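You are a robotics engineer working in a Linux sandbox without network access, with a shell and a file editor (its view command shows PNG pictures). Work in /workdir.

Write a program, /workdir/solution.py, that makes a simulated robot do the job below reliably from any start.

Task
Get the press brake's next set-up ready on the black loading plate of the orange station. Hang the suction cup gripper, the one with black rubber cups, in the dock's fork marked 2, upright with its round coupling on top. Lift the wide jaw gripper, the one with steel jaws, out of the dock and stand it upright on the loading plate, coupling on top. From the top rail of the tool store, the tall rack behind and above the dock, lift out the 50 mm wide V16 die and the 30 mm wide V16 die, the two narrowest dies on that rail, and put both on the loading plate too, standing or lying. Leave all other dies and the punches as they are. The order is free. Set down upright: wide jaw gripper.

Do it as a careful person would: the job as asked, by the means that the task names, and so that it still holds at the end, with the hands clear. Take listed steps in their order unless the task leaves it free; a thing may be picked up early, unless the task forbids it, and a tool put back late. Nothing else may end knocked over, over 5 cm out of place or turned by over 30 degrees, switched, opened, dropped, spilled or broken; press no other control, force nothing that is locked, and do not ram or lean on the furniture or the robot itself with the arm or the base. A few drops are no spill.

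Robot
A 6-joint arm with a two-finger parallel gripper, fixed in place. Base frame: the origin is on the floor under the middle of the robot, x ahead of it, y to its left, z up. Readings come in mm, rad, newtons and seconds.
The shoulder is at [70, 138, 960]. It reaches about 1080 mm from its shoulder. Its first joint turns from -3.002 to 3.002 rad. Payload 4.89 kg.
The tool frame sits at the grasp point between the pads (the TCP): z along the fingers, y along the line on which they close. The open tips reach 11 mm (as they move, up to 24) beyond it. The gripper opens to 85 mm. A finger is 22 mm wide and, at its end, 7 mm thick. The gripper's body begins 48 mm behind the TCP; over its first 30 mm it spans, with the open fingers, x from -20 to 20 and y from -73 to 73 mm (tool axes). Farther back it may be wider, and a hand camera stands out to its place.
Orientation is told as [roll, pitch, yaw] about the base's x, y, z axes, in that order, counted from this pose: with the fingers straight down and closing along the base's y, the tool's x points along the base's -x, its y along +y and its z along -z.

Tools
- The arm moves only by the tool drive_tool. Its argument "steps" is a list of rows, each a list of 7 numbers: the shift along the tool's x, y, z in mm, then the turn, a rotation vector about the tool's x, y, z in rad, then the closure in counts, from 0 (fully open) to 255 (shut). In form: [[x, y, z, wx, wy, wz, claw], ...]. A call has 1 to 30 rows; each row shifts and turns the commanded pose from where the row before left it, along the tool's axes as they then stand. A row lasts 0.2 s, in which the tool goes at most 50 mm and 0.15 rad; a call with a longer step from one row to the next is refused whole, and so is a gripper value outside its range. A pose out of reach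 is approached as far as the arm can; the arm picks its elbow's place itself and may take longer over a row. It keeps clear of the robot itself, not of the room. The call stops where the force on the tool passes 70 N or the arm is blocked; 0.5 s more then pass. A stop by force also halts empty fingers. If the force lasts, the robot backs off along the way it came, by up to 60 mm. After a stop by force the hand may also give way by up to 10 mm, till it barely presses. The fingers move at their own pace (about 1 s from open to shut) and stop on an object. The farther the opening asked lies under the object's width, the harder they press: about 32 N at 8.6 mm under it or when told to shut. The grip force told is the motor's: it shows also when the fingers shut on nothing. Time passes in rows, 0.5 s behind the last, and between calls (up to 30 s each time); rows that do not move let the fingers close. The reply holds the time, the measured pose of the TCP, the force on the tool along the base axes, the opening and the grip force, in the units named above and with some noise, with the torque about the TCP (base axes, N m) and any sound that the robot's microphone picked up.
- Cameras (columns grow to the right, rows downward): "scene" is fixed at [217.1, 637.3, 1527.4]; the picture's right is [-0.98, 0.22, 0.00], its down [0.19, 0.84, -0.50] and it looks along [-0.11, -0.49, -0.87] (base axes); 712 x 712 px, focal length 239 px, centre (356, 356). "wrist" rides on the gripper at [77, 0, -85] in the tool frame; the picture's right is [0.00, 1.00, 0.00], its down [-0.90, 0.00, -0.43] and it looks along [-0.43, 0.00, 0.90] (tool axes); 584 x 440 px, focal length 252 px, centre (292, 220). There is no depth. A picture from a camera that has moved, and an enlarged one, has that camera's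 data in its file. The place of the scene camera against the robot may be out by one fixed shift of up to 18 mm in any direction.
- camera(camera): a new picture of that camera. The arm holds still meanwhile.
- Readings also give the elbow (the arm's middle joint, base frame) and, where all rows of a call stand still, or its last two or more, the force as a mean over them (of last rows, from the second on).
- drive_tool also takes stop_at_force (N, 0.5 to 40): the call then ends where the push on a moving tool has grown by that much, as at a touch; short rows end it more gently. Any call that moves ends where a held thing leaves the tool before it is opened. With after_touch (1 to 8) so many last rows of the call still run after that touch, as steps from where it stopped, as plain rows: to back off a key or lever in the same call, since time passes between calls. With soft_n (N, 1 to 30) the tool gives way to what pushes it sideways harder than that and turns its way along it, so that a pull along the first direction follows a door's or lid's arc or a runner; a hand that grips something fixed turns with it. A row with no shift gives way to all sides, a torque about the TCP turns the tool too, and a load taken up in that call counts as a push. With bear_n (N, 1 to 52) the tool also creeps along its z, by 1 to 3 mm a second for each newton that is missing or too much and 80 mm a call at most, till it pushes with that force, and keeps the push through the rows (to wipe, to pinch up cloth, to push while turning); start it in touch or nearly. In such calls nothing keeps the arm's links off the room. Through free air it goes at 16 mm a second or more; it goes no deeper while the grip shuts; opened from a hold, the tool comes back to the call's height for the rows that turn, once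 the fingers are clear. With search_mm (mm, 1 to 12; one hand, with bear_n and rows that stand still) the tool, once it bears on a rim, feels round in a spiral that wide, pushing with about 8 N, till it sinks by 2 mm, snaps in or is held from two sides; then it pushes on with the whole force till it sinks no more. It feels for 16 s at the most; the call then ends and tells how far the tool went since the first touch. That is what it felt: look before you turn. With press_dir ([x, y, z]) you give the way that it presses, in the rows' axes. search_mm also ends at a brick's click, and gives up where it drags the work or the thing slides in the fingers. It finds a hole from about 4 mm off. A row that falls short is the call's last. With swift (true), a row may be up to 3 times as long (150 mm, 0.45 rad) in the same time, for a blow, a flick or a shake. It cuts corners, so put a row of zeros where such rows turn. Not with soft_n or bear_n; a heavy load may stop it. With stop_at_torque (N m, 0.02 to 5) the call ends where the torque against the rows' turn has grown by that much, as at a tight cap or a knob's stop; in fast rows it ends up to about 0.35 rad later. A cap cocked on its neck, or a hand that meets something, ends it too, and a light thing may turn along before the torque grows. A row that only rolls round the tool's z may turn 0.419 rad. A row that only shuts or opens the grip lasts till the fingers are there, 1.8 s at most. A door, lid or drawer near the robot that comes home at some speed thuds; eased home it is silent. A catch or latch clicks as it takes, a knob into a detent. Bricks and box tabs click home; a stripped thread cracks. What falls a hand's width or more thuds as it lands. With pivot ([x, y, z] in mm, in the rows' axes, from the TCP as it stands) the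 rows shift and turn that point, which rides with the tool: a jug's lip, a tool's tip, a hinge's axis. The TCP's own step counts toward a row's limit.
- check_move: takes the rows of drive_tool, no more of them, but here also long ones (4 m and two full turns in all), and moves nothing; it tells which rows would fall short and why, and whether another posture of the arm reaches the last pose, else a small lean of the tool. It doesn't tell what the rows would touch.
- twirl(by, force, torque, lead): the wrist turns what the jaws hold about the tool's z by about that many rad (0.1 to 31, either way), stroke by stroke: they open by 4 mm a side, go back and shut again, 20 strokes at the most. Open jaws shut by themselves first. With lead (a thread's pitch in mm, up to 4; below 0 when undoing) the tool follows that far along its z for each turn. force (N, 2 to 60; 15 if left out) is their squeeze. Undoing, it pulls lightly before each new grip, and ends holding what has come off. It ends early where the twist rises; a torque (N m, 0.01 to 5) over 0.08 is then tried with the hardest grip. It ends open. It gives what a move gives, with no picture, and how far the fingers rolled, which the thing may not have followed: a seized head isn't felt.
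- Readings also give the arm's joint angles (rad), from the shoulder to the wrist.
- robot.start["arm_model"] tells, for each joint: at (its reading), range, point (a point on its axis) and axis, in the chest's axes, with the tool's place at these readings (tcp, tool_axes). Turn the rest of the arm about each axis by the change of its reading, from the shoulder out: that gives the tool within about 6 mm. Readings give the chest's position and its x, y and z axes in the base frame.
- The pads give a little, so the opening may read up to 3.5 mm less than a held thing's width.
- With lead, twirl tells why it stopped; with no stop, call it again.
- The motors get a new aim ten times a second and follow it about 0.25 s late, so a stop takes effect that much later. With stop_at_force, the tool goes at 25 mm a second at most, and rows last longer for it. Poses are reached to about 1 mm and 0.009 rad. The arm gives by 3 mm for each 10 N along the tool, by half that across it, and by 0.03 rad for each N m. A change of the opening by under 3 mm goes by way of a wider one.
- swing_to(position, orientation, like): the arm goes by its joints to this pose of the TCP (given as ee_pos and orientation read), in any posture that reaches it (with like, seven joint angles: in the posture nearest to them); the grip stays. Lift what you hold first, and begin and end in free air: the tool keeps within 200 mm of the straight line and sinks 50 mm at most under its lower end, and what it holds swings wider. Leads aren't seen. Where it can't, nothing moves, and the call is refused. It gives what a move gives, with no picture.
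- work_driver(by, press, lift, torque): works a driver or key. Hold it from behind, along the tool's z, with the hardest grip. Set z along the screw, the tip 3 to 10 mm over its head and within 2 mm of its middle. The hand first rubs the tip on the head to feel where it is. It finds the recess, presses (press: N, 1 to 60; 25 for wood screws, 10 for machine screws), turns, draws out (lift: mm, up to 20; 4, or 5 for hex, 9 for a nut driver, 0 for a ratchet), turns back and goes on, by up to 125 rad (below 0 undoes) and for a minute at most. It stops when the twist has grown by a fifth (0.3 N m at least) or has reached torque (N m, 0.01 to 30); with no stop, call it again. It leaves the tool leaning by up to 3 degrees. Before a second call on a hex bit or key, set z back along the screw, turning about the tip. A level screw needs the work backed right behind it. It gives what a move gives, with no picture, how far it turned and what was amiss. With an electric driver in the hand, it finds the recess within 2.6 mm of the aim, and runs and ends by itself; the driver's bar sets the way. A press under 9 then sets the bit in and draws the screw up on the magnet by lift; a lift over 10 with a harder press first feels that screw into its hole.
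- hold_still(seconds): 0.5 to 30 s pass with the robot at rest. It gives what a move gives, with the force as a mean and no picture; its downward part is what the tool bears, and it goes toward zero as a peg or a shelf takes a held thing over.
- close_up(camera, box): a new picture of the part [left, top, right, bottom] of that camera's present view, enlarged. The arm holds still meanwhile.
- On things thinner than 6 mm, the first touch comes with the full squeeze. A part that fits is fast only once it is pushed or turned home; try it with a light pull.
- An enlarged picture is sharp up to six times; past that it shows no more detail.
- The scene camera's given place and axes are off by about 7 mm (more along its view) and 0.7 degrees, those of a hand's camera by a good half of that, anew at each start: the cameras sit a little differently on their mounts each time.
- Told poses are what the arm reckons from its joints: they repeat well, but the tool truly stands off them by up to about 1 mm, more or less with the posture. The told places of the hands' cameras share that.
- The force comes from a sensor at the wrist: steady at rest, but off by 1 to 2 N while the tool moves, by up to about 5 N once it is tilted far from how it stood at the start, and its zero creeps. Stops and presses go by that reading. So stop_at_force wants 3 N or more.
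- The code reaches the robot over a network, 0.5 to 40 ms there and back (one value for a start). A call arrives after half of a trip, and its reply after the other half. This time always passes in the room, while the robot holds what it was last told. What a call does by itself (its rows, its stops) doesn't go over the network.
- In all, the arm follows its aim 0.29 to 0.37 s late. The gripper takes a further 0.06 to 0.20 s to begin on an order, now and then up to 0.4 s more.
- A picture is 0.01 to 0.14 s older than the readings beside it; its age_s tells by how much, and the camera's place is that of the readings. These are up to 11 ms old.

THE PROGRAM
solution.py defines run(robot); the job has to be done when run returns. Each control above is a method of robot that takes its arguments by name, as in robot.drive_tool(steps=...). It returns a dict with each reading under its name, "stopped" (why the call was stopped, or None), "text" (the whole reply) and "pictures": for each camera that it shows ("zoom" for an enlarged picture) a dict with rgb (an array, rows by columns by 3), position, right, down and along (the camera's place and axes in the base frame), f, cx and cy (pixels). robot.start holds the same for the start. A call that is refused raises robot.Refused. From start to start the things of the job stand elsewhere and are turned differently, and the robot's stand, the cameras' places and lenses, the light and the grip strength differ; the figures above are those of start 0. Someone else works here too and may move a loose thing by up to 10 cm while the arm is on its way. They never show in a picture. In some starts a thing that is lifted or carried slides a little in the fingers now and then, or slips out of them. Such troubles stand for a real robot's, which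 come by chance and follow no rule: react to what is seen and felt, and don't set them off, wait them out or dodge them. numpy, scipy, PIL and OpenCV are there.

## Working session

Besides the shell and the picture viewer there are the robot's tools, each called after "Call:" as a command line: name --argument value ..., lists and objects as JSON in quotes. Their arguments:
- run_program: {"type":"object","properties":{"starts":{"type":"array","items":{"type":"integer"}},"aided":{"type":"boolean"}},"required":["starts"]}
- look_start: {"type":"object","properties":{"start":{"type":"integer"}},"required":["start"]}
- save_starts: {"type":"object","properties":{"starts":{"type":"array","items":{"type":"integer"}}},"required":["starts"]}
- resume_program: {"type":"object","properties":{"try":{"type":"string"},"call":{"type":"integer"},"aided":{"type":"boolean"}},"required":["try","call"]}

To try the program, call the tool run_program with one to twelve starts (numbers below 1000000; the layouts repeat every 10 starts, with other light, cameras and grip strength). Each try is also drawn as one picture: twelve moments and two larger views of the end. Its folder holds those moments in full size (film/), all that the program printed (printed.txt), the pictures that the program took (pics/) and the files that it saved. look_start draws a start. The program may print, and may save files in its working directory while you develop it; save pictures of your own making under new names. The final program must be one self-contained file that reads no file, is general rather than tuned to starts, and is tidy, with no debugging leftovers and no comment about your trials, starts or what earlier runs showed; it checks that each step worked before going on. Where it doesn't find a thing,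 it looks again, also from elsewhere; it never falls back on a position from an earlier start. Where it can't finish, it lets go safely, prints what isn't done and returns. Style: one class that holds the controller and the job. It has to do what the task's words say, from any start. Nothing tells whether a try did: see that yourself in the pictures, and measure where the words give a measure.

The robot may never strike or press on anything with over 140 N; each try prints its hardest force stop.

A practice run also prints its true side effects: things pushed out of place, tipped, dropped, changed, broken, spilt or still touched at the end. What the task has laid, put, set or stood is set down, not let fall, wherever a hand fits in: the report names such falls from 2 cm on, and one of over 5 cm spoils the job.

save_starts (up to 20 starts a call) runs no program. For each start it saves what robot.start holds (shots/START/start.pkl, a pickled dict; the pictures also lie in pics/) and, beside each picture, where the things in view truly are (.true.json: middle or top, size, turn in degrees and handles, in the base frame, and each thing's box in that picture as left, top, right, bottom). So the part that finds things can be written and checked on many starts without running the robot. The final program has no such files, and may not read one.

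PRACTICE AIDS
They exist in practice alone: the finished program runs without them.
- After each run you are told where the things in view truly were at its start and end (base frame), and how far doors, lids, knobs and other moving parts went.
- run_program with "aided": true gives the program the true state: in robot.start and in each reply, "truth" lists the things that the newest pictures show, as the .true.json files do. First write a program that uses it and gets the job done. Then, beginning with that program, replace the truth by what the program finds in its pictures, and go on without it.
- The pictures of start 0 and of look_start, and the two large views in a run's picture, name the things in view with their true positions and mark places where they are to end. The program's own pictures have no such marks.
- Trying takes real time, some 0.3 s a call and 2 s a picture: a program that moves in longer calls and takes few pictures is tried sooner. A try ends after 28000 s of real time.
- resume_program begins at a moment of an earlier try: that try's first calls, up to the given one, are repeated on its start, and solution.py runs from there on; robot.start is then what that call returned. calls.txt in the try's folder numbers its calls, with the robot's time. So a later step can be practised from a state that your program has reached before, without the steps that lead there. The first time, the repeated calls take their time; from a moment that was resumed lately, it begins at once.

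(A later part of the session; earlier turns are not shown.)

```bash
cd /workdir; wc -l dev/core.py dev/tail.py; cat dev/core.py
```

```text
  913 dev/core.py
   38 dev/tail.py
  951 total
"""Make the press brake's next set-up ready on the loading plate.

The station, the dock and the tool store form one rigid cell. The program finds it by the plate's
screws and the label of fork 2, and plans in its frame: the origin is on the floor under the middle
of the plate's loading area, y runs from the tool store to the station, z up. Every loose thing is
measured in a picture just before it is gripped. Lengths are in mm, forces in N.
"""
import cv2
import numpy as np
from scipy import ndimage
from scipy.optimize import least_squares
from scipy.spatial import cKDTree
from scipy.spatial.transform import Rotation

X, Y, Z = np.eye(3)

# The arm: first joint, link lengths, joint ranges, and the tool's axes at zero orientation.
SHOULDER = np.array([60.0, 0.0, 960.0])
UPPER_ARM, FOREARM, SIDE_OFFSET, WRIST_LINK, HAND = 425.0, 392.0, 134.0, 100.0, 242.0
JOINT_RANGE = np.array([[-2.96, 2.96], [-1.65, 1.95], [0.04, 2.86], [-1.15, 4.76], [-2.96, 2.96], [-3.05, 3.05]])
TOOL_AT_ZERO = np.diag([-1.0, 1.0, -1.0])
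FINGER_WIDTH, FINGER_THICKNESS, SHUT = 22.0, 7.0, 255

# The loading plate and the white screws in it.
PLATE_Z = 800.0
PLATE_MIDDLE, PLATE_HALF = np.array([25.0, 0.0, PLATE_Z]), 120.0
LOADING_AREA_HALF = np.array([75.0, 110.0])
CLEAR_Z = 1050.0  # the empty hand passes over the station and the dock at this height
SCREWS = np.array([(x, y, PLATE_Z - 1) for x, y in [
    (-67.4, -105.0), (-4.2, -105.0), (58.9, -105.0), (101.0, -103.9), (144.0, -102.9),
    (-67.3, -38.9), (-4.2, -38.8), (50.9, -38.8), (88.9, -36.8), (131.0, -35.8),
    (-67.3, 24.3), (-1.3, 24.3), (55.8, 24.3), (-64.3, 67.4), (3.7, 64.3), (55.7, 64.4), (7.7, 101.4), (57.8, 101.4),
    (113.0, 29.3), (113.0, 50.3), (113.0, 71.3), (113.0, 92.4), (133.0, 29.3), (133.0, 50.3), (133.0, 71.3), (133.0, 92.4)]])

# The dock: the label of fork 2, its strokes, and a hanging gripper's flange relative to that label.
LABEL = np.array([-306.0, -783.5, 800.0])
DIGIT_TWO = np.array([(8.5, -10.5), (3.1, -15.5), (-5.9, -14.2), (-8.0, -6.8), (-4.0, -2.3), (10.5, 12.4), (-9.0, 12.8)])
LABEL_TO_SEAT = np.array([0.0, 91.5, -10.0])
FINGER_ROOM = 14.0  # this far before its seat, a finger fits behind a hanging flange

# A gripper's coupling. Its place is the middle of the flange's upper face.
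FLANGE_WIDTH, FLANGE_THICKNESS, FLANGE_HEIGHT = 68.0, 12.0, 122.0
FLANGE_RADIUS, BOSS_RADIUS, BOSS_HEIGHT = 33.3, 15.7, 12.0
RIM_GRIP, DEEP_GRIP = 10.0, 22.0  # how far the fingertips reach under the flange's upper face

# The dies on the top rail. They stand on their shoulders, with a tang in the rail's slot.
DIE_FACE_Y, DIE_TOP_Z, DIE_SHOULDER_Z, DIE_LENGTH, DIE_THICKNESS = -1026.0, 1495.0, 1357.0, 160.0, 28.0
DIE_BALANCE_Z, DIE_WEIGHT_PER_MM, DIE_BEVEL = 1419.0, 0.314, 1.0
DIE_SECTION = (-510.0, -200.0)
RACK_FRONT_Y, FINGER_GAP = -900.0, 18.0

# Where the things go on the plate, and a place just off its open side.
DIE_SPOTS = {30.0: np.array([53.0, -30.0, PLATE_Z]), 50.0: np.array([-48.0, -30.0, PLATE_Z])}
GRIPPER_SPOT = np.array([7.0, 80.0, PLATE_Z + FLANGE_HEIGHT])
PLATE_GATE = np.array([7.0, -130.0, PLATE_Z + FLANGE_HEIGHT])


class SetupJob:
    """The arm's controller, its vision and the job."""

    def __init__(self, robot):
        self.robot = robot
        self.reading = robot.start
        self.origin, self.axes = np.zeros(3), np.eye(3)  # the cell in the base frame
        self.mount = np.zeros(6)  # the wrist camera's turn and shift from its told pose
        self.aim = self.measured_pose()  # the commanded pose in the base frame
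        self.claw = 0
        self.trail = []  # the poses passed since the thing in the hand was gripped
        self.sightings = []
        self.seat = None  # where a flange hangs in fork 2
        self.dock_lean = 0.0
        lens = robot.start["pictures"]["wrist"]
        position, tool = self.aim
        self.lens = lens
        self.lens_position = tool.T @ (lens["position"] - position)
        self.lens_axes = tool.T @ np.column_stack([lens["right"], lens["down"], lens["along"]])

    # ---------------------------------------------------------------- geometry

    @staticmethod
    def turn(axis, angle):
        return Rotation.from_rotvec(axis * angle).as_matrix()

    def tool_down(self, heading, lean=0.0):
        """Fingers down and the camera's side toward heading, leaning away from it (degrees)."""
        return self.turn(Z, np.radians(heading - 180)) @ self.turn(Y, np.radians(-lean)) @ TOOL_AT_ZERO

    def tool_level(self, slant=0.0, dip=0.0):
        """Fingers toward the tool store with the camera underneath, turned left by slant and down by dip (degrees)."""
        return self.turn(Z, np.radians(-slant)) @ self.turn(X, np.radians(dip)) @ np.column_stack([-Z, X, -Y])

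    @staticmethod
    def tip_reach(opening):
        """How far the fingertips stand beyond the TCP at this opening."""
        return np.sqrt(57.15 ** 2 - (opening / 2 - 5) ** 2) - 32.95

    def arm_pose(self, q):
        pitch = q[1] + q[2] - q[3]
        wrist = [UPPER_ARM * np.sin(q[1]) + FOREARM * np.sin(q[1] + q[2]) + WRIST_LINK * np.cos(pitch), SIDE_OFFSET,
                 UPPER_ARM * np.cos(q[1]) + FOREARM * np.cos(q[1] + q[2]) - WRIST_LINK * np.sin(pitch)]
        tool = Rotation.from_euler("ZYX", [q[0], pitch, np.pi / 2 - q[4]]).as_matrix() @ TOOL_AT_ZERO @ self.turn(Z, q[5])
        return SHOULDER + self.turn(Z, q[0]) @ wrist + HAND * tool[:, 2], tool

    def arm_joints(self, position, tool):
        """The elbow-up joint angles for a pose in the base frame."""
        wrist = position - HAND * tool[:, 2] - SHOULDER
        reach = np.sqrt(max(wrist[0] ** 2 + wrist[1] ** 2 - SIDE_OFFSET ** 2, 0.0))
        pan = np.arctan2(wrist[1], wrist[0]) - np.arctan2(SIDE_OFFSET, reach)
        pitch, side, roll = Rotation.from_matrix(self.turn(Z, -pan) @ tool @ TOOL_AT_ZERO).as_euler("YXZ")
        out, up = reach - WRIST_LINK * np.cos(pitch), wrist[2] + WRIST_LINK * np.sin(pitch)
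        bend = (out ** 2 + up ** 2 - UPPER_ARM ** 2 - FOREARM ** 2) / (2 * UPPER_ARM * FOREARM)
        elbow = np.arccos(np.clip(bend, -1, 1))
        lift = np.arctan2(out, up) - np.arctan2(FOREARM * np.sin(elbow), UPPER_ARM + FOREARM * np.cos(elbow))
        q = np.array([pan, lift, elbow, (lift + elbow - pitch + 1.3) % (2 * np.pi) - 1.3, np.pi / 2 - side, -roll])
        if reach == 0 or (q < JOINT_RANGE[:, 0]).any() or (q > JOINT_RANGE[:, 1]).any():
            raise RuntimeError("a pose is out of the arm's reach")
        return q

    # ---------------------------------------------------------------- motion

    def measured_pose(self):
        turned = Rotation.from_euler("xyz", self.reading["orientation"]).as_matrix()
        return np.array(self.reading["ee_pos"], float), turned @ TOOL_AT_ZERO

    def to_base(self, position, tool):
        return self.origin + self.axes @ np.asarray(position, float), self.axes @ tool

    @property
    def position(self):
        return self.axes.T @ (self.measured_pose()[0] - self.origin)

    @property
    def tool(self):
        return self.axes.T @ self.aim[1]

    def rows(self, path):
        """The steps that lead from each pose in the base frame to the next."""
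        return [[*map(float, a[1].T @ (b[0] - a[0])), *map(float, Rotation.from_matrix(a[1].T @ b[1]).as_rotvec()), self.claw]
                for a, b in zip(path, path[1:])]

    def follow(self, poses, **options):
        """Drive through poses in the base frame. Returns whether the robot stopped on the way."""
        for first in range(0, len(poses), 30):
            path = [self.aim] + poses[first:first + 30]
            self.reading = self.robot.drive_tool(steps=self.rows(path), **options)
            stopped = bool(self.reading["stopped"]) or "out of reach" in self.reading["text"]
            if stopped:
                position, tool = self.measured_pose()
                path = path[:np.argmin([self.miss(pose) for pose in path]) + 1]
                path.append((position, path[-1][1] if self.miss((position, path[-1][1])) < 3 else tool))
            self.aim = path[-1]
            if self.trail and not self.holding:
                self.trail = []
                raise RuntimeError("the held thing slipped out of the fingers")
            if self.trail:
                self.trail += path
            if stopped:
                return True
        return False

    def glide(self, pose_at, step):
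        """Follow pose_at(0..1) with a soft start and end. Returns whether the robot stopped on the way."""
        samples = [pose_at(s) for s in np.linspace(0, 1, 21)]
        length = max(max(np.linalg.norm(b[0] - a[0]), 335 * Rotation.from_matrix(a[1].T @ b[1]).magnitude())
                     for a, b in zip(samples, samples[1:])) * 20
        count = int(np.ceil(length / step)) + 3
        speed = np.minimum(1, np.minimum(np.arange(1, count + 1), np.arange(count, 0, -1)) / 3)
        return self.follow([pose_at(s) for s in np.cumsum(speed) / speed.sum()] + [pose_at(1.0)])

    def straight_path(self, goal):
        position, tool = self.aim
        rotation = Rotation.from_matrix(tool.T @ goal[1]).as_rotvec()
        return lambda s: (position + s * (goal[0] - position), tool @ self.turn(rotation, s))

    def joint_path(self, goal):
        first, last = self.arm_joints(*self.aim), self.arm_joints(*goal)
        return lambda s: self.arm_pose(first + s * (last - first))

    def miss(self, goal):
        """How far the tool is from a pose in the base frame; 0.01 rad count as 1 mm."""
        position, tool = self.measured_pose()
        return max(np.linalg.norm(position - goal[0]), 100 * Rotation.from_matrix(tool.T @ goal[1]).magnitude())

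    def move(self, position, tool=None, step=45.0, sweep=False):
        """Go through free air to a pose in the cell, in a line or by the joints, and make sure of the arrival."""
        goal = self.to_base(position, self.tool if tool is None else tool)
        path = self.joint_path if sweep else self.straight_path
        for _ in range(3):
            if self.glide(path(goal), min(step, 25.0) if self.holding else step):
                raise RuntimeError(f"a move was stopped ({self.reading['stopped'] or 'out of reach'})")
            if self.miss(goal) > 2:
                self.rest()
            if self.miss(goal) <= 2:
                return
            reached, turned = self.measured_pose()
            self.aim = reached, goal[1] if self.miss((reached, goal[1])) < 2 else turned
        if self.miss(goal) > 4:
            raise RuntimeError("the arm fell short of a pose")

    def reaches(self, position, tool):
        """Whether the arm can go by its joints to a pose in the cell."""
        try:
            path = self.joint_path(self.to_base(position, tool))
        except RuntimeError:
            return False
        reply = self.robot.check_move(steps=self.rows([self.aim] + [path(s) for s in np.linspace(0, 1, 13)[1:]]))
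        return "fall short" not in reply["text"]

    def feel(self, position, force, step=5.0):
        """Go slowly in a line to a position in the cell. Returns whether something was touched on the way."""
        goal = self.to_base(position, self.tool)
        path, count = self.straight_path(goal), int(np.linalg.norm(goal[0] - self.aim[0]) / step) + 1
        return self.follow([path(s) for s in np.linspace(0, 1, count + 1)[1:]], stop_at_force=force)

    def rest(self, rows=3):
        self.follow([self.aim] * rows)

    def set_opening(self, opening):
        self.claw = int(np.interp(opening, [0, 8.7, 31.2, 58.5, 75.6, 85], [SHUT, 230, 160, 80, 30, 0]))
        self.trail = []
        self.rest()

    @property
    def holding(self):
        return self.claw == SHUT and self.reading["gripper_width"] > 20

    def grip(self, width):
        """Shut the fingers. Returns whether they hold something of this width."""
        self.set_opening(0)
        if width - 5 < self.reading["gripper_width"] < width + 2.5:
            self.trail = [self.aim]
        return bool(self.trail)

    def rise(self, height):
        if self.position[2] < height - 2:
            self.move([*self.position[:2], height])

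    # ---------------------------------------------------------------- pictures

    @staticmethod
    def make_view(picture, camera):
        axes = np.column_stack([picture["right"], picture["down"], picture["along"]])
        return dict(picture, camera=camera, position=np.array(picture["position"], float), axes=axes)

    def look(self, camera="wrist"):
        return self.make_view(self.robot.camera(camera=camera)["pictures"][camera], camera)

    def close_up(self, view, pixels):
        """An enlarged picture of the part of a camera's present view that holds these pixels."""
        size = np.array(view["rgb"].shape[1::-1])
        low = np.clip(pixels.min(0), 0, size - 60)
        high = np.clip(pixels.max(0), low + 60, size)
        reply = self.robot.close_up(camera=view["camera"], box=[int(v) for v in (*low, *high)])
        return self.make_view(reply["pictures"]["zoom"], view["camera"])

    def look_at(self, middle, half):
        """An enlarged wrist picture of the box round a point of the cell."""
        position, tool = self.measured_pose()
        view = dict(self.lens, camera="wrist", position=position + tool @ self.lens_position, axes=tool @ self.lens_axes)
        corners = np.array(np.meshgrid([-1, 1], [-1, 1], [-1, 1])).reshape(3, -1).T
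        return self.close_up(view, self.project(view, middle + corners * half))

    def view_from(self, target, distance, tool):
        """Bring the wrist camera to a distance from a point of the cell, facing it. Returns whether that is in reach."""
        position = target - tool @ (self.lens_position + distance * self.lens_axes[:, 2])
        if not self.reaches(position, tool):
            return False
        self.move(position, tool, sweep=True)
        return True

    def camera_pose(self, view):
        """A picture's place and axes in the cell."""
        mount = self.mount if view["camera"] == "wrist" else np.zeros(6)
        position = view["position"] + view["axes"] @ mount[3:]
        return self.axes.T @ (position - self.origin), self.axes.T @ view["axes"] @ self.turn(mount[:3], 1.0)

    def project(self, view, points):
        position, axes = self.camera_pose(view)
        seen = (np.asarray(points, float) - position) @ axes
        return view["f"] * seen[..., :2] / np.maximum(seen[..., 2:], 1e-3) + [view["cx"], view["cy"]]

    def on_level(self, view, pixels, height):
        """Where the rays through these pixels meet a level plane."""
        position, axes = self.camera_pose(view)
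        flat = (pixels - [view["cx"], view["cy"]]) / view["f"]
        rays = flat @ axes[:, :2].T + axes[:, 2]
        return position + rays * (height - position[2]) / np.minimum(rays[..., 2:], -1e-3)

    def flatten(self, view, middle, half, pitch, axes=(X, Y)):
< truncated lines 294-622 >
...(goal, RIM_GRIP))
        self.set_opening(77)
        self.rise(goal[2] + 60)

    def put_in_fork(self):
        """Bring the held gripper low over the plate to fork 2, and hang it as far in as the fingers allow."""
        front, parked = self.seat + 95 * Y, self.seat + FINGER_ROOM * Y
        height = self.position[2]
        self.move([*PLATE_GATE[:2], height])
        self.move([*front[:2], height], self.tool_down(180, self.dock_lean), sweep=True)
        for _ in range(3):
            self.move(front + 20 * Z)
            offset = self.held_coupling()
            entry = front - 15 * Y + 6 * Z - offset
            self.move(entry)
            self.feel(parked + 6 * Z - offset, 8)
            if self.position[1] + offset[1] < parked[1] + 4:
                self.set_down(parked - offset)
                self.set_opening(76)
                self.rise(parked[2] + 60)
                return parked
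            self.feel(entry, 20)
        raise RuntimeError("the suction cup gripper did not go into the fork")

    def hang_suction_gripper(self):
        """Returns whether the suction cup gripper hangs in fork 2; if it does not, works on that."""
        place = self.search_hanging(self.seat, 15)
        if place is not None and np.linalg.norm(place - self.seat) < 5:
            return True
        if place is None:
            self.lift_from_plate(240, self.dock_lean, 25)
            place = self.put_in_fork()
        self.shift_in_fork(place, self.seat)
        return False

    def take_from_dock(self):
        """Draw the wide jaw gripper out of its fork and bring it to the plate's open side."""
        place = self.search_hanging(self.seat + 140 * X, 60)
        if place is None:
            raise RuntimeError("the wide jaw gripper was not found in the dock")
        parked = np.array([place[0], self.seat[1] + FINGER_ROOM, place[2]])
        self.shift_in_fork(place, parked)
        place = self.grip_coupling(parked, DEEP_GRIP, 76)
        if place is None:
            raise RuntimeError("the wide jaw gripper could not be gripped")
        lifted = self.over_coupling(place, DEEP_GRIP) + 5 * Z
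        self.feel(lifted, 35, step=2)
        if self.feel(lifted + 80 * Y, 10):
            raise RuntimeError("the wide jaw gripper did not come out of its fork")
        self.move(self.position + 40 * Y + 60 * Z)
        self.rise(PLATE_GATE[2] + 55)
        self.move(PLATE_GATE + 55 * Z, self.tool_down(270, self.dock_lean), sweep=True)

    def stand_wide_jaw_gripper(self):
        """Returns whether the wide jaw gripper stands on the loading area; if it does not, works on that."""
        place = self.search_standing()
        if place is not None and (np.abs(place[:2]) < LOADING_AREA_HALF - 20).all():
            return True
        if place is None:
            self.take_from_dock()
        else:
            self.lift_from_plate(270, 0, 60)
        self.move(GRIPPER_SPOT + 50 * Z)
        offset = self.held_coupling()
        self.move(GRIPPER_SPOT + 35 * Z - offset)
        self.set_down(GRIPPER_SPOT - offset)
        self.set_opening(85)
        self.move(self.position + 70 * Z, step=15)
        return False

    # ---------------------------------------------------------------- the dies

    def go_to_rack_hub(self):
        self.move([-250, -660, 1250], self.tool_down(95), sweep=True)

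    def survey_rail(self, widths):
        """Look at the top rail from before it. Returns the left and right x of its dies, with one of these widths among them."""
        for x in (-385, -420, -350):
            for slant in (0, 30, 40):
                if self.reaches([x, RACK_FRONT_Y, 1460], self.tool_level(slant)):
                    self.move([x, RACK_FRONT_Y, 1460], self.tool_level(slant), sweep=True)
                    dies = self.find_dies(self.look_at([np.mean(DIE_SECTION), DIE_FACE_Y, DIE_TOP_Z - 60], (165, 0, 70)))
                    if any(abs(right - left - width) < 3 for left, right in dies[:-1] for width in widths):
                        return dies
                    break
        raise RuntimeError("the dies were not found on the top rail")

    def die_grasp(self, width, middle, slant):
        """The pose and the opening to grip a die at its balance point: by its sides or, at a slant, by two opposite edges."""
        tool = self.tool_level(slant)
        back_edge = np.array([width, -DIE_THICKNESS, 0]) / 2 @ tool
        opening = 2 * back_edge[1]
        depth = abs(back_edge[2]) + (6 if slant else 0) - self.tip_reach(opening)
        return np.array([middle, DIE_FACE_Y - DIE_THICKNESS / 2, DIE_BALANCE_Z]) + depth * tool[:, 2], tool, opening

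    def plan_grip(self, dies, width):
        """How to get at a die: its index, the hand's slant and how far it must first go left. None if there is no way."""
        index = next((k for k, (left, right) in enumerate(dies[:-1]) if abs(right - left - width) < 3), None)
        if index is None:
            return None
        diagonal = np.degrees(np.arctan2(DIE_THICKNESS, width))
        for slant in (0.0, diagonal, diagonal + 6):
            lack = max(FINGER_GAP, 2 * slant + 4) - (dies[index + 1][0] - dies[index][1])
            shift = lack + 4 if lack > 0 else 0.0
            taken = sum(right - left + FINGER_GAP for left, right in dies[:index]) + FINGER_GAP
            position, tool, _ = self.die_grasp(width, np.mean(dies[index]) - shift, slant)
            if dies[index][0] - shift - taken > DIE_SECTION[0] - 8 and self.reaches(position - 5 * X, tool):
                return index, slant, shift
        return None

    def push_die(self, edge, gap, distance):
        """Push a die to the left by its right edge. A close neighbour is first rocked back a little, which bares that edge."""
        low = DIE_SHOULDER_Z + 38
        height = low if gap > 2 * FINGER_THICKNESS else low + 32
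        for slant in (0, 24, 30, 36, 42, 48):
            tool, opening = self.tool_level(slant, 8), 45.0 if slant else 76.0
            tip = tool @ [0, opening / 2, self.tip_reach(opening)]
            start = np.array([edge + 3.5, DIE_FACE_Y, height]) - tip
            inside = start - (11 - FINGER_THICKNESS * np.sin(np.radians(slant))) * Y
            end = np.array([inside[0] - min(distance, 30 if slant else 60) - 6, inside[1], low - tip[2]])
            if self.reaches(end - 5 * X, tool):
                break
        else:
            raise RuntimeError("the die is out of reach")
        self.note("push", edge, gap, distance, slant)
        self.set_opening(opening)
        self.move(start + 16 * Y - 45 * tool[:, 2], tool, sweep=True)
        self.move(start + 16 * Y, step=20)
        for position in (inside, inside - min(12, distance) * X, end):
            if self.feel(position, 35, step=1.0):
                break
        self.feel(self.position + 5 * X, 20, step=2)
        self.feel(self.position + 20 * Y, 20)
        self.move(self.position - 50 * tool[:, 2], step=20)

    def lift_die(self, edge, room):
        """Tip the gripped die over its left shoulder, so that it leans on the lower finger, and lift it off the rail."""
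        grasp, tool = self.position, self.tool
        pivot = np.array([edge, grasp[1], DIE_SHOULDER_Z])
        lean = np.arcsin(np.clip((room - 15) / (DIE_TOP_Z - DIE_SHOULDER_Z), 0, 0.57))
        turns = [self.turn(Y, -angle) for angle in np.linspace(0, lean, int(lean / 0.03) + 1)]
        path = [(pivot + turn @ (grasp - pivot), turn @ tool) for turn in turns]
        path += [(path[-1][0] + rise * Z, path[-1][1]) for rise in np.linspace(0, 36, 13)[1:]]
        if self.follow([self.to_base(*pose) for pose in path[1:]], stop_at_force=30):
            raise RuntimeError("the die did not come out of the rail")
        self.move(self.position - 130 * self.tool[:, 2], step=20)

    def take_die(self, widths):
        """Make room round one of these dies, grip it and lift it out. Returns its width and the hand's slant."""
        for _ in range(9):
            dies = self.survey_rail(widths)
            plans = ((width, self.plan_grip(dies, width)) for width in widths)
            width, (index, slant, shift) = next((pair for pair in plans if pair[1]), (None, (None,) * 3))
            if width is None:
                raise RuntimeError("there is no way to get at the dies")
            left, right = dies[index]
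            room = left - (dies[index - 1][1] if index else DIE_SECTION[0])
            self.note("plan", width, slant, shift, room)
            if index and room - shift < FINGER_GAP - 4:
                self.push_die(left - room, room, FINGER_GAP + shift - room)
            elif shift:
                self.push_die(right, dies[index + 1][0] - right, shift)
            else:
                grasp, tool, opening = self.die_grasp(width, (left + right) / 2, slant)
                self.set_opening(opening + 9)
                self.move(grasp - 50 * tool[:, 2], tool, sweep=True)
                if not self.feel(grasp, 5) and self.grip(opening):
                    self.lift_die((left + right - width) / 2, 0 if slant else room)
                    return width, slant
                self.set_opening(opening + 9)
                self.move(self.position - 60 * tool[:, 2], step=15)
        raise RuntimeError("no die could be gripped")

    def lay_die(self, width):
        """Lower the held die till it lies flat under its own weight and a light push, and let go."""
        self.feel([*self.position[:2], PLATE_Z + 10], DIE_WEIGHT_PER_MM * width + 4, step=2)
        self.note("die down", self.position)
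        if self.position[2] > PLATE_Z + 52:
            raise RuntimeError("the die met something on its way down")
        self.set_opening(self.reading["gripper_width"] + 10)
        self.move(self.position - 50 * self.tool[:, 2], step=15)
        self.rise(CLEAR_Z)
        self.set_opening(85)

    def bring_die(self, widths):
        """Fetch one of these dies from the rail. It is carried on its side, resting on the lower finger."""
        self.rise(CLEAR_Z)
        self.go_to_rack_hub()
        width, slant = self.take_die(widths)
        spot, on_side = DIE_SPOTS[width], self.turn(Y, -np.pi / 2) @ self.tool_level()
        self.move([-290, -840, 1430], on_side)
        self.move([-250, -680, 1300], self.turn(X, np.pi / 4) @ on_side, sweep=True)
        self.move(spot + [0, -36, 300], self.turn(Y, -np.pi / 4) @ self.tool_down(90), sweep=True)
        self.move(spot + 200 * Z, self.turn(Y, np.radians(slant / 2)) @ self.tool_down(90), step=15, sweep=True)
        self.move(spot + 110 * Z, step=15)
        self.lay_die(width)

    def straighten_die(self, width, middle, heading):
        """Move a die that lies astray on the plate to its spot."""
        self.set_opening(width + 14)
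        self.move(middle + 150 * Z, self.tool_down(180 + heading), sweep=True)
        grasp = np.array([*middle[:2], PLATE_Z + 3 + self.tip_reach(width)])
        if self.feel(grasp, 5) or not self.grip(width):
            self.set_opening(width + 14)
            raise RuntimeError("the die on the plate could not be gripped")
        self.feel(grasp + 60 * Z, 35)
        self.move(DIE_SPOTS[width] + (grasp[2] + 60 - PLATE_Z) * Z, self.tool_down(270), step=15)
        self.lay_die(width)

    def load_dies(self):
        """Returns whether both dies lie at their spots; if they do not, works on that."""
        lying = {}

        def find_both(view):
            lying.update({width: found for width in DIE_SPOTS if width not in lying and (found := self.find_lying_die(view, width))})
            return lying if len(lying) == len(DIE_SPOTS) else None

        self.search(PLATE_MIDDLE + 30 * Z, (160, 160, 0), ((270, 5), (200, 0)), find_both)
        for width, (middle, heading) in lying.items():
            if (np.abs(middle - DIE_SPOTS[width])[:2] > (12, 35)).any() or abs(heading - 90) > 12:
                self.straighten_die(width, middle, heading)
                return False
        missing = [width for width in DIE_SPOTS if width not in lying]
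        if missing:
            self.bring_die(missing)
        return not missing

    # ---------------------------------------------------------------- the job

    def over_plate(self):
        return np.abs(self.position - PLATE_MIDDLE)[:2].max() < PLATE_HALF - 10 and self.tool[2, 2] < -0.9

    def let_go(self):
        """Set what is held down on the plate beneath it, or else back where it came from, and open the fingers."""
        way_back = self.trail[::-1]
        if way_back and not self.over_plate():
            self.follow(way_back, stop_at_force=30)
        if self.over_plate():
            self.feel([*self.position[:2], PLATE_Z + 15], 8, step=2)
        elif way_back and self.miss(way_back[-1]) > 15:
            raise RuntimeError("there is no safe place to let go of what is held")
        self.set_opening(self.reading["gripper_width"] + 9)

    def recover(self):
        """After trouble: let go safely and bring the open hand into free air."""
        self.rest()
        if self.holding:
            self.let_go()
        if self.position[2] < CLEAR_Z or self.position[1] < RACK_FRONT_Y - 20:
            self.feel(self.position - 80 * self.tool[:, 2], 25)
        if self.position[2] > 1300:
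            self.go_to_rack_hub()
        self.rise(CLEAR_Z)
        self.set_opening(85)

    def complete(self, step):
        """Repeat a step till it finds itself done. Returns whether it did."""
        troubles = 0
        for _ in range(8):
            try:
                if step():
                    return True
            except (RuntimeError, self.robot.Refused) as trouble:
                print(f"Trouble: {trouble}.")
                self.recover()
                troubles += 1
                if troubles == 4:
                    break
        return False

    def run(self):
        steps = {"the suction cup gripper in fork 2": self.hang_suction_gripper,
                 "the 30 mm and 50 mm dies on the plate": self.load_dies,
                 "the wide jaw gripper upright on the plate": self.stand_wide_jaw_gripper}
        clearing, *loading = steps
        done = dict.fromkeys(steps, False)
        try:
            self.locate_station()
            self.survey_plate()
            self.survey_dock()
            done[clearing] = self.complete(steps[clearing])
            if not done[clearing] and self.search_standing() is not None:
                raise RuntimeError("the plate is not free")
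            for name in loading:
                done[name] = self.complete(steps[name])
            for name in loading:
                done[name] = done[name] and self.complete(steps[name])
            self.rise(CLEAR_Z + 100)
        except (RuntimeError, self.robot.Refused) as trouble:
            print(f"Stopped: {trouble}.")
        undone = [name for name in steps if not done[name]]
        print(f"Not done: {'; '.join(undone)}." if undone else "The set-up is ready.")


def run(robot):
    SetupJob(robot).run()
```

```bash
cd /workdir; cat dev/tail.py; cat mkres.py; ls runs | tail -20; cat t.py pl.py
```

```text
# ---- development wrapper
import pickle, traceback, time, builtins
LOG=open('log.txt','w')
def log(*a): builtins.print(*a,file=LOG,flush=True)
np.set_printoptions(suppress=True, linewidth=200, precision=2)
class Dev(SetupJob):
    n = 0
    def note(self, *what):
        log('   ', *[np.round(w, 2) if isinstance(w, (float, np.floating, np.ndarray)) else w for w in what])
    def keep(self, v):
        Dev.n += 1
        d = dict(v, origin=self.origin, cell=self.axes, mount=self.mount, tcp=self.position, tool=self.tool, width=self.reading['gripper_width'])
        pickle.dump(d, open('v%03d.pkl' % Dev.n, 'wb')); log('  pic', Dev.n, v['camera'], round(v['f']))
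        return v
    def look(self, *a): return self.keep(super().look(*a))
    def close_up(self, *a): return self.keep(super().close_up(*a))
    def follow(self, poses, **o):
        import inspect
        st = super().follow(poses, **o); r = self.reading
        who = '/'.join(f.function for f in inspect.stack()[1:4] if f.function not in ('glide',))
        log('%6.1f %-42s' % (r['clock'], who), self.position.round(1), 'e', (self.axes.T @ (self.measured_pose()[0] - self.aim[0])).round(1), 'F', (self.axes.T @ r['contact_force']).round(1), 'T', (self.axes.T @ r['wrist_torque']).round(2), 'w', r['gripper_width'], r['grip_force'], (r['stopped'] or '')[:110], r.get('heard', ''))
        if 'left the tool' in (r['stopped'] or '') or r.get('heard'): print(r['clock'], who, self.position.round(), r['stopped'], r.get('heard'))
        return st
def run(robot):
    job = Dev(robot)
    try:
        job.run()
    except Exception:
        print(traceback.format_exc()[-600:]); print(job.reading['text'][:300])
        robot.hold_still(seconds=2); job.look(); job.look('scene')
def held(job, word='sixteen'):
    r = job.robot.camera(camera='wrist'); job.keep(job.make_view(r['pictures']['wrist'], 'wrist'))
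    p, R = job.measured_pose()
    for t in r.get('truth', []):
        if word in t['name'] and 'centre' in t and np.linalg.norm(t['centre'] - p) < 50:
            print('   HELD', t['name'], t['size'], 'in tool', (R.T @ (t['centre'] - p)).round(1), 'yaw', t['yaw'], 'tilt', t['tilt'], {k: v for k, v in t.items() if k not in ('name', 'size', 'centre', 'yaw', 'tilt', 'box')})
"""mkres.py RUN VNUM script : builds solution.py for a resume experiment"""
import sys,pickle,json,numpy as np
run,v,script=sys.argv[1:4]
d=pickle.load(open(f'runs/{run}/v{int(v):03d}.pkl','rb'))
L=json.load(open(f'runs/{run}/pics/000_wrist.json'))
tool=d['cell']@d['tool']; tcp=d['origin']+d['cell']@d['tcp']
state=dict(origin=d['origin'].tolist(),axes=d['cell'].tolist(),mount=d['mount'].tolist(),f=L['f'],cx=L['cx'],cy=L['cy'])
src=open('dev/core.py').read()+open('dev/tail.py').read()+f'''
STATE={state!r}
def resumed(robot,claw):
    j=Dev.__new__(Dev); j.robot=robot; j.reading=robot.start
    pic=robot.camera(camera='wrist')['pictures']['wrist']
    class R: pass
    r=R(); r.start=dict(robot.start,pictures=dict(wrist=pic))
    SetupJob.__init__(j,r); j.robot=robot
    j.origin,j.axes,j.mount=[np.array(STATE[k]) for k in ('origin','axes','mount')]
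    j.claw=claw; j.seat=LABEL+LABEL_TO_SEAT
    return j
'''+open(script).read()+'''
def run(robot):
    try:
        experiment(robot)
    except Exception:
        print(traceback.format_exc())
'''
open('solution.py','w').write(src)
024_start5
025_start5
026_start5
027_start5
028_start30
029_start30
030_start30
031_start40
031_start41
031_start42
031_start43
031_start44
031_start46
031_start47
031_start48
031_start49
032_start43
033_start46
034_start46
035_start46
from pl import *
import time
SetupJob.note=lambda self,*w: print('  ',w[1],round(float(w[2]),2),None if w[3] is None else (w[3][0].round(),w[3][1]),end='')
for s in (40,41,42,44,46,47,49):
    fs=sorted(glob.glob(f'runs/031_start{s}/v*.pkl'))
    for f in (fs[2],fs[15],fs[-7],fs[-1]):
        d=pickle.load(open(f,'rb')); j=job(d); print(f[13:],end=''); t=time.time()
        for w in (30.,50.): j.find_lying_die(d,w)
        print('  %.1fs'%(time.time()-t))
import sys,glob,pickle,numpy as np,cv2
sys.path.insert(0,'dev')
from core import *
def job(d):
    j=SetupJob.__new__(SetupJob); j.origin,j.axes,j.mount=d['origin'],d['cell'],d['mount']; return j
if __name__=='__main__':
    ims=[]
    for s in (40,41,42,44,46,47,49):
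        fs=sorted(glob.glob(f'runs/031_start{s}/v*.pkl'))
        for f in (fs[-7],fs[-1]):
            d=pickle.load(open(f,'rb')); j=job(d)
            im,_=j.flatten(d,np.array([25,0,828.]),135,1.0); im=im[::-1].astype(np.uint8).copy()
            cv2.putText(im,f[13:]+' %d'%d['tcp'][2],(2,12),0,0.4,(255,255,0)); ims.append(im)
    ims.append(ims[0]*0)
    cv2.imwrite('v/a.png',np.vstack([np.hstack(ims[k:k+5]) for k in (0,5,10)])[...,::-1])
```

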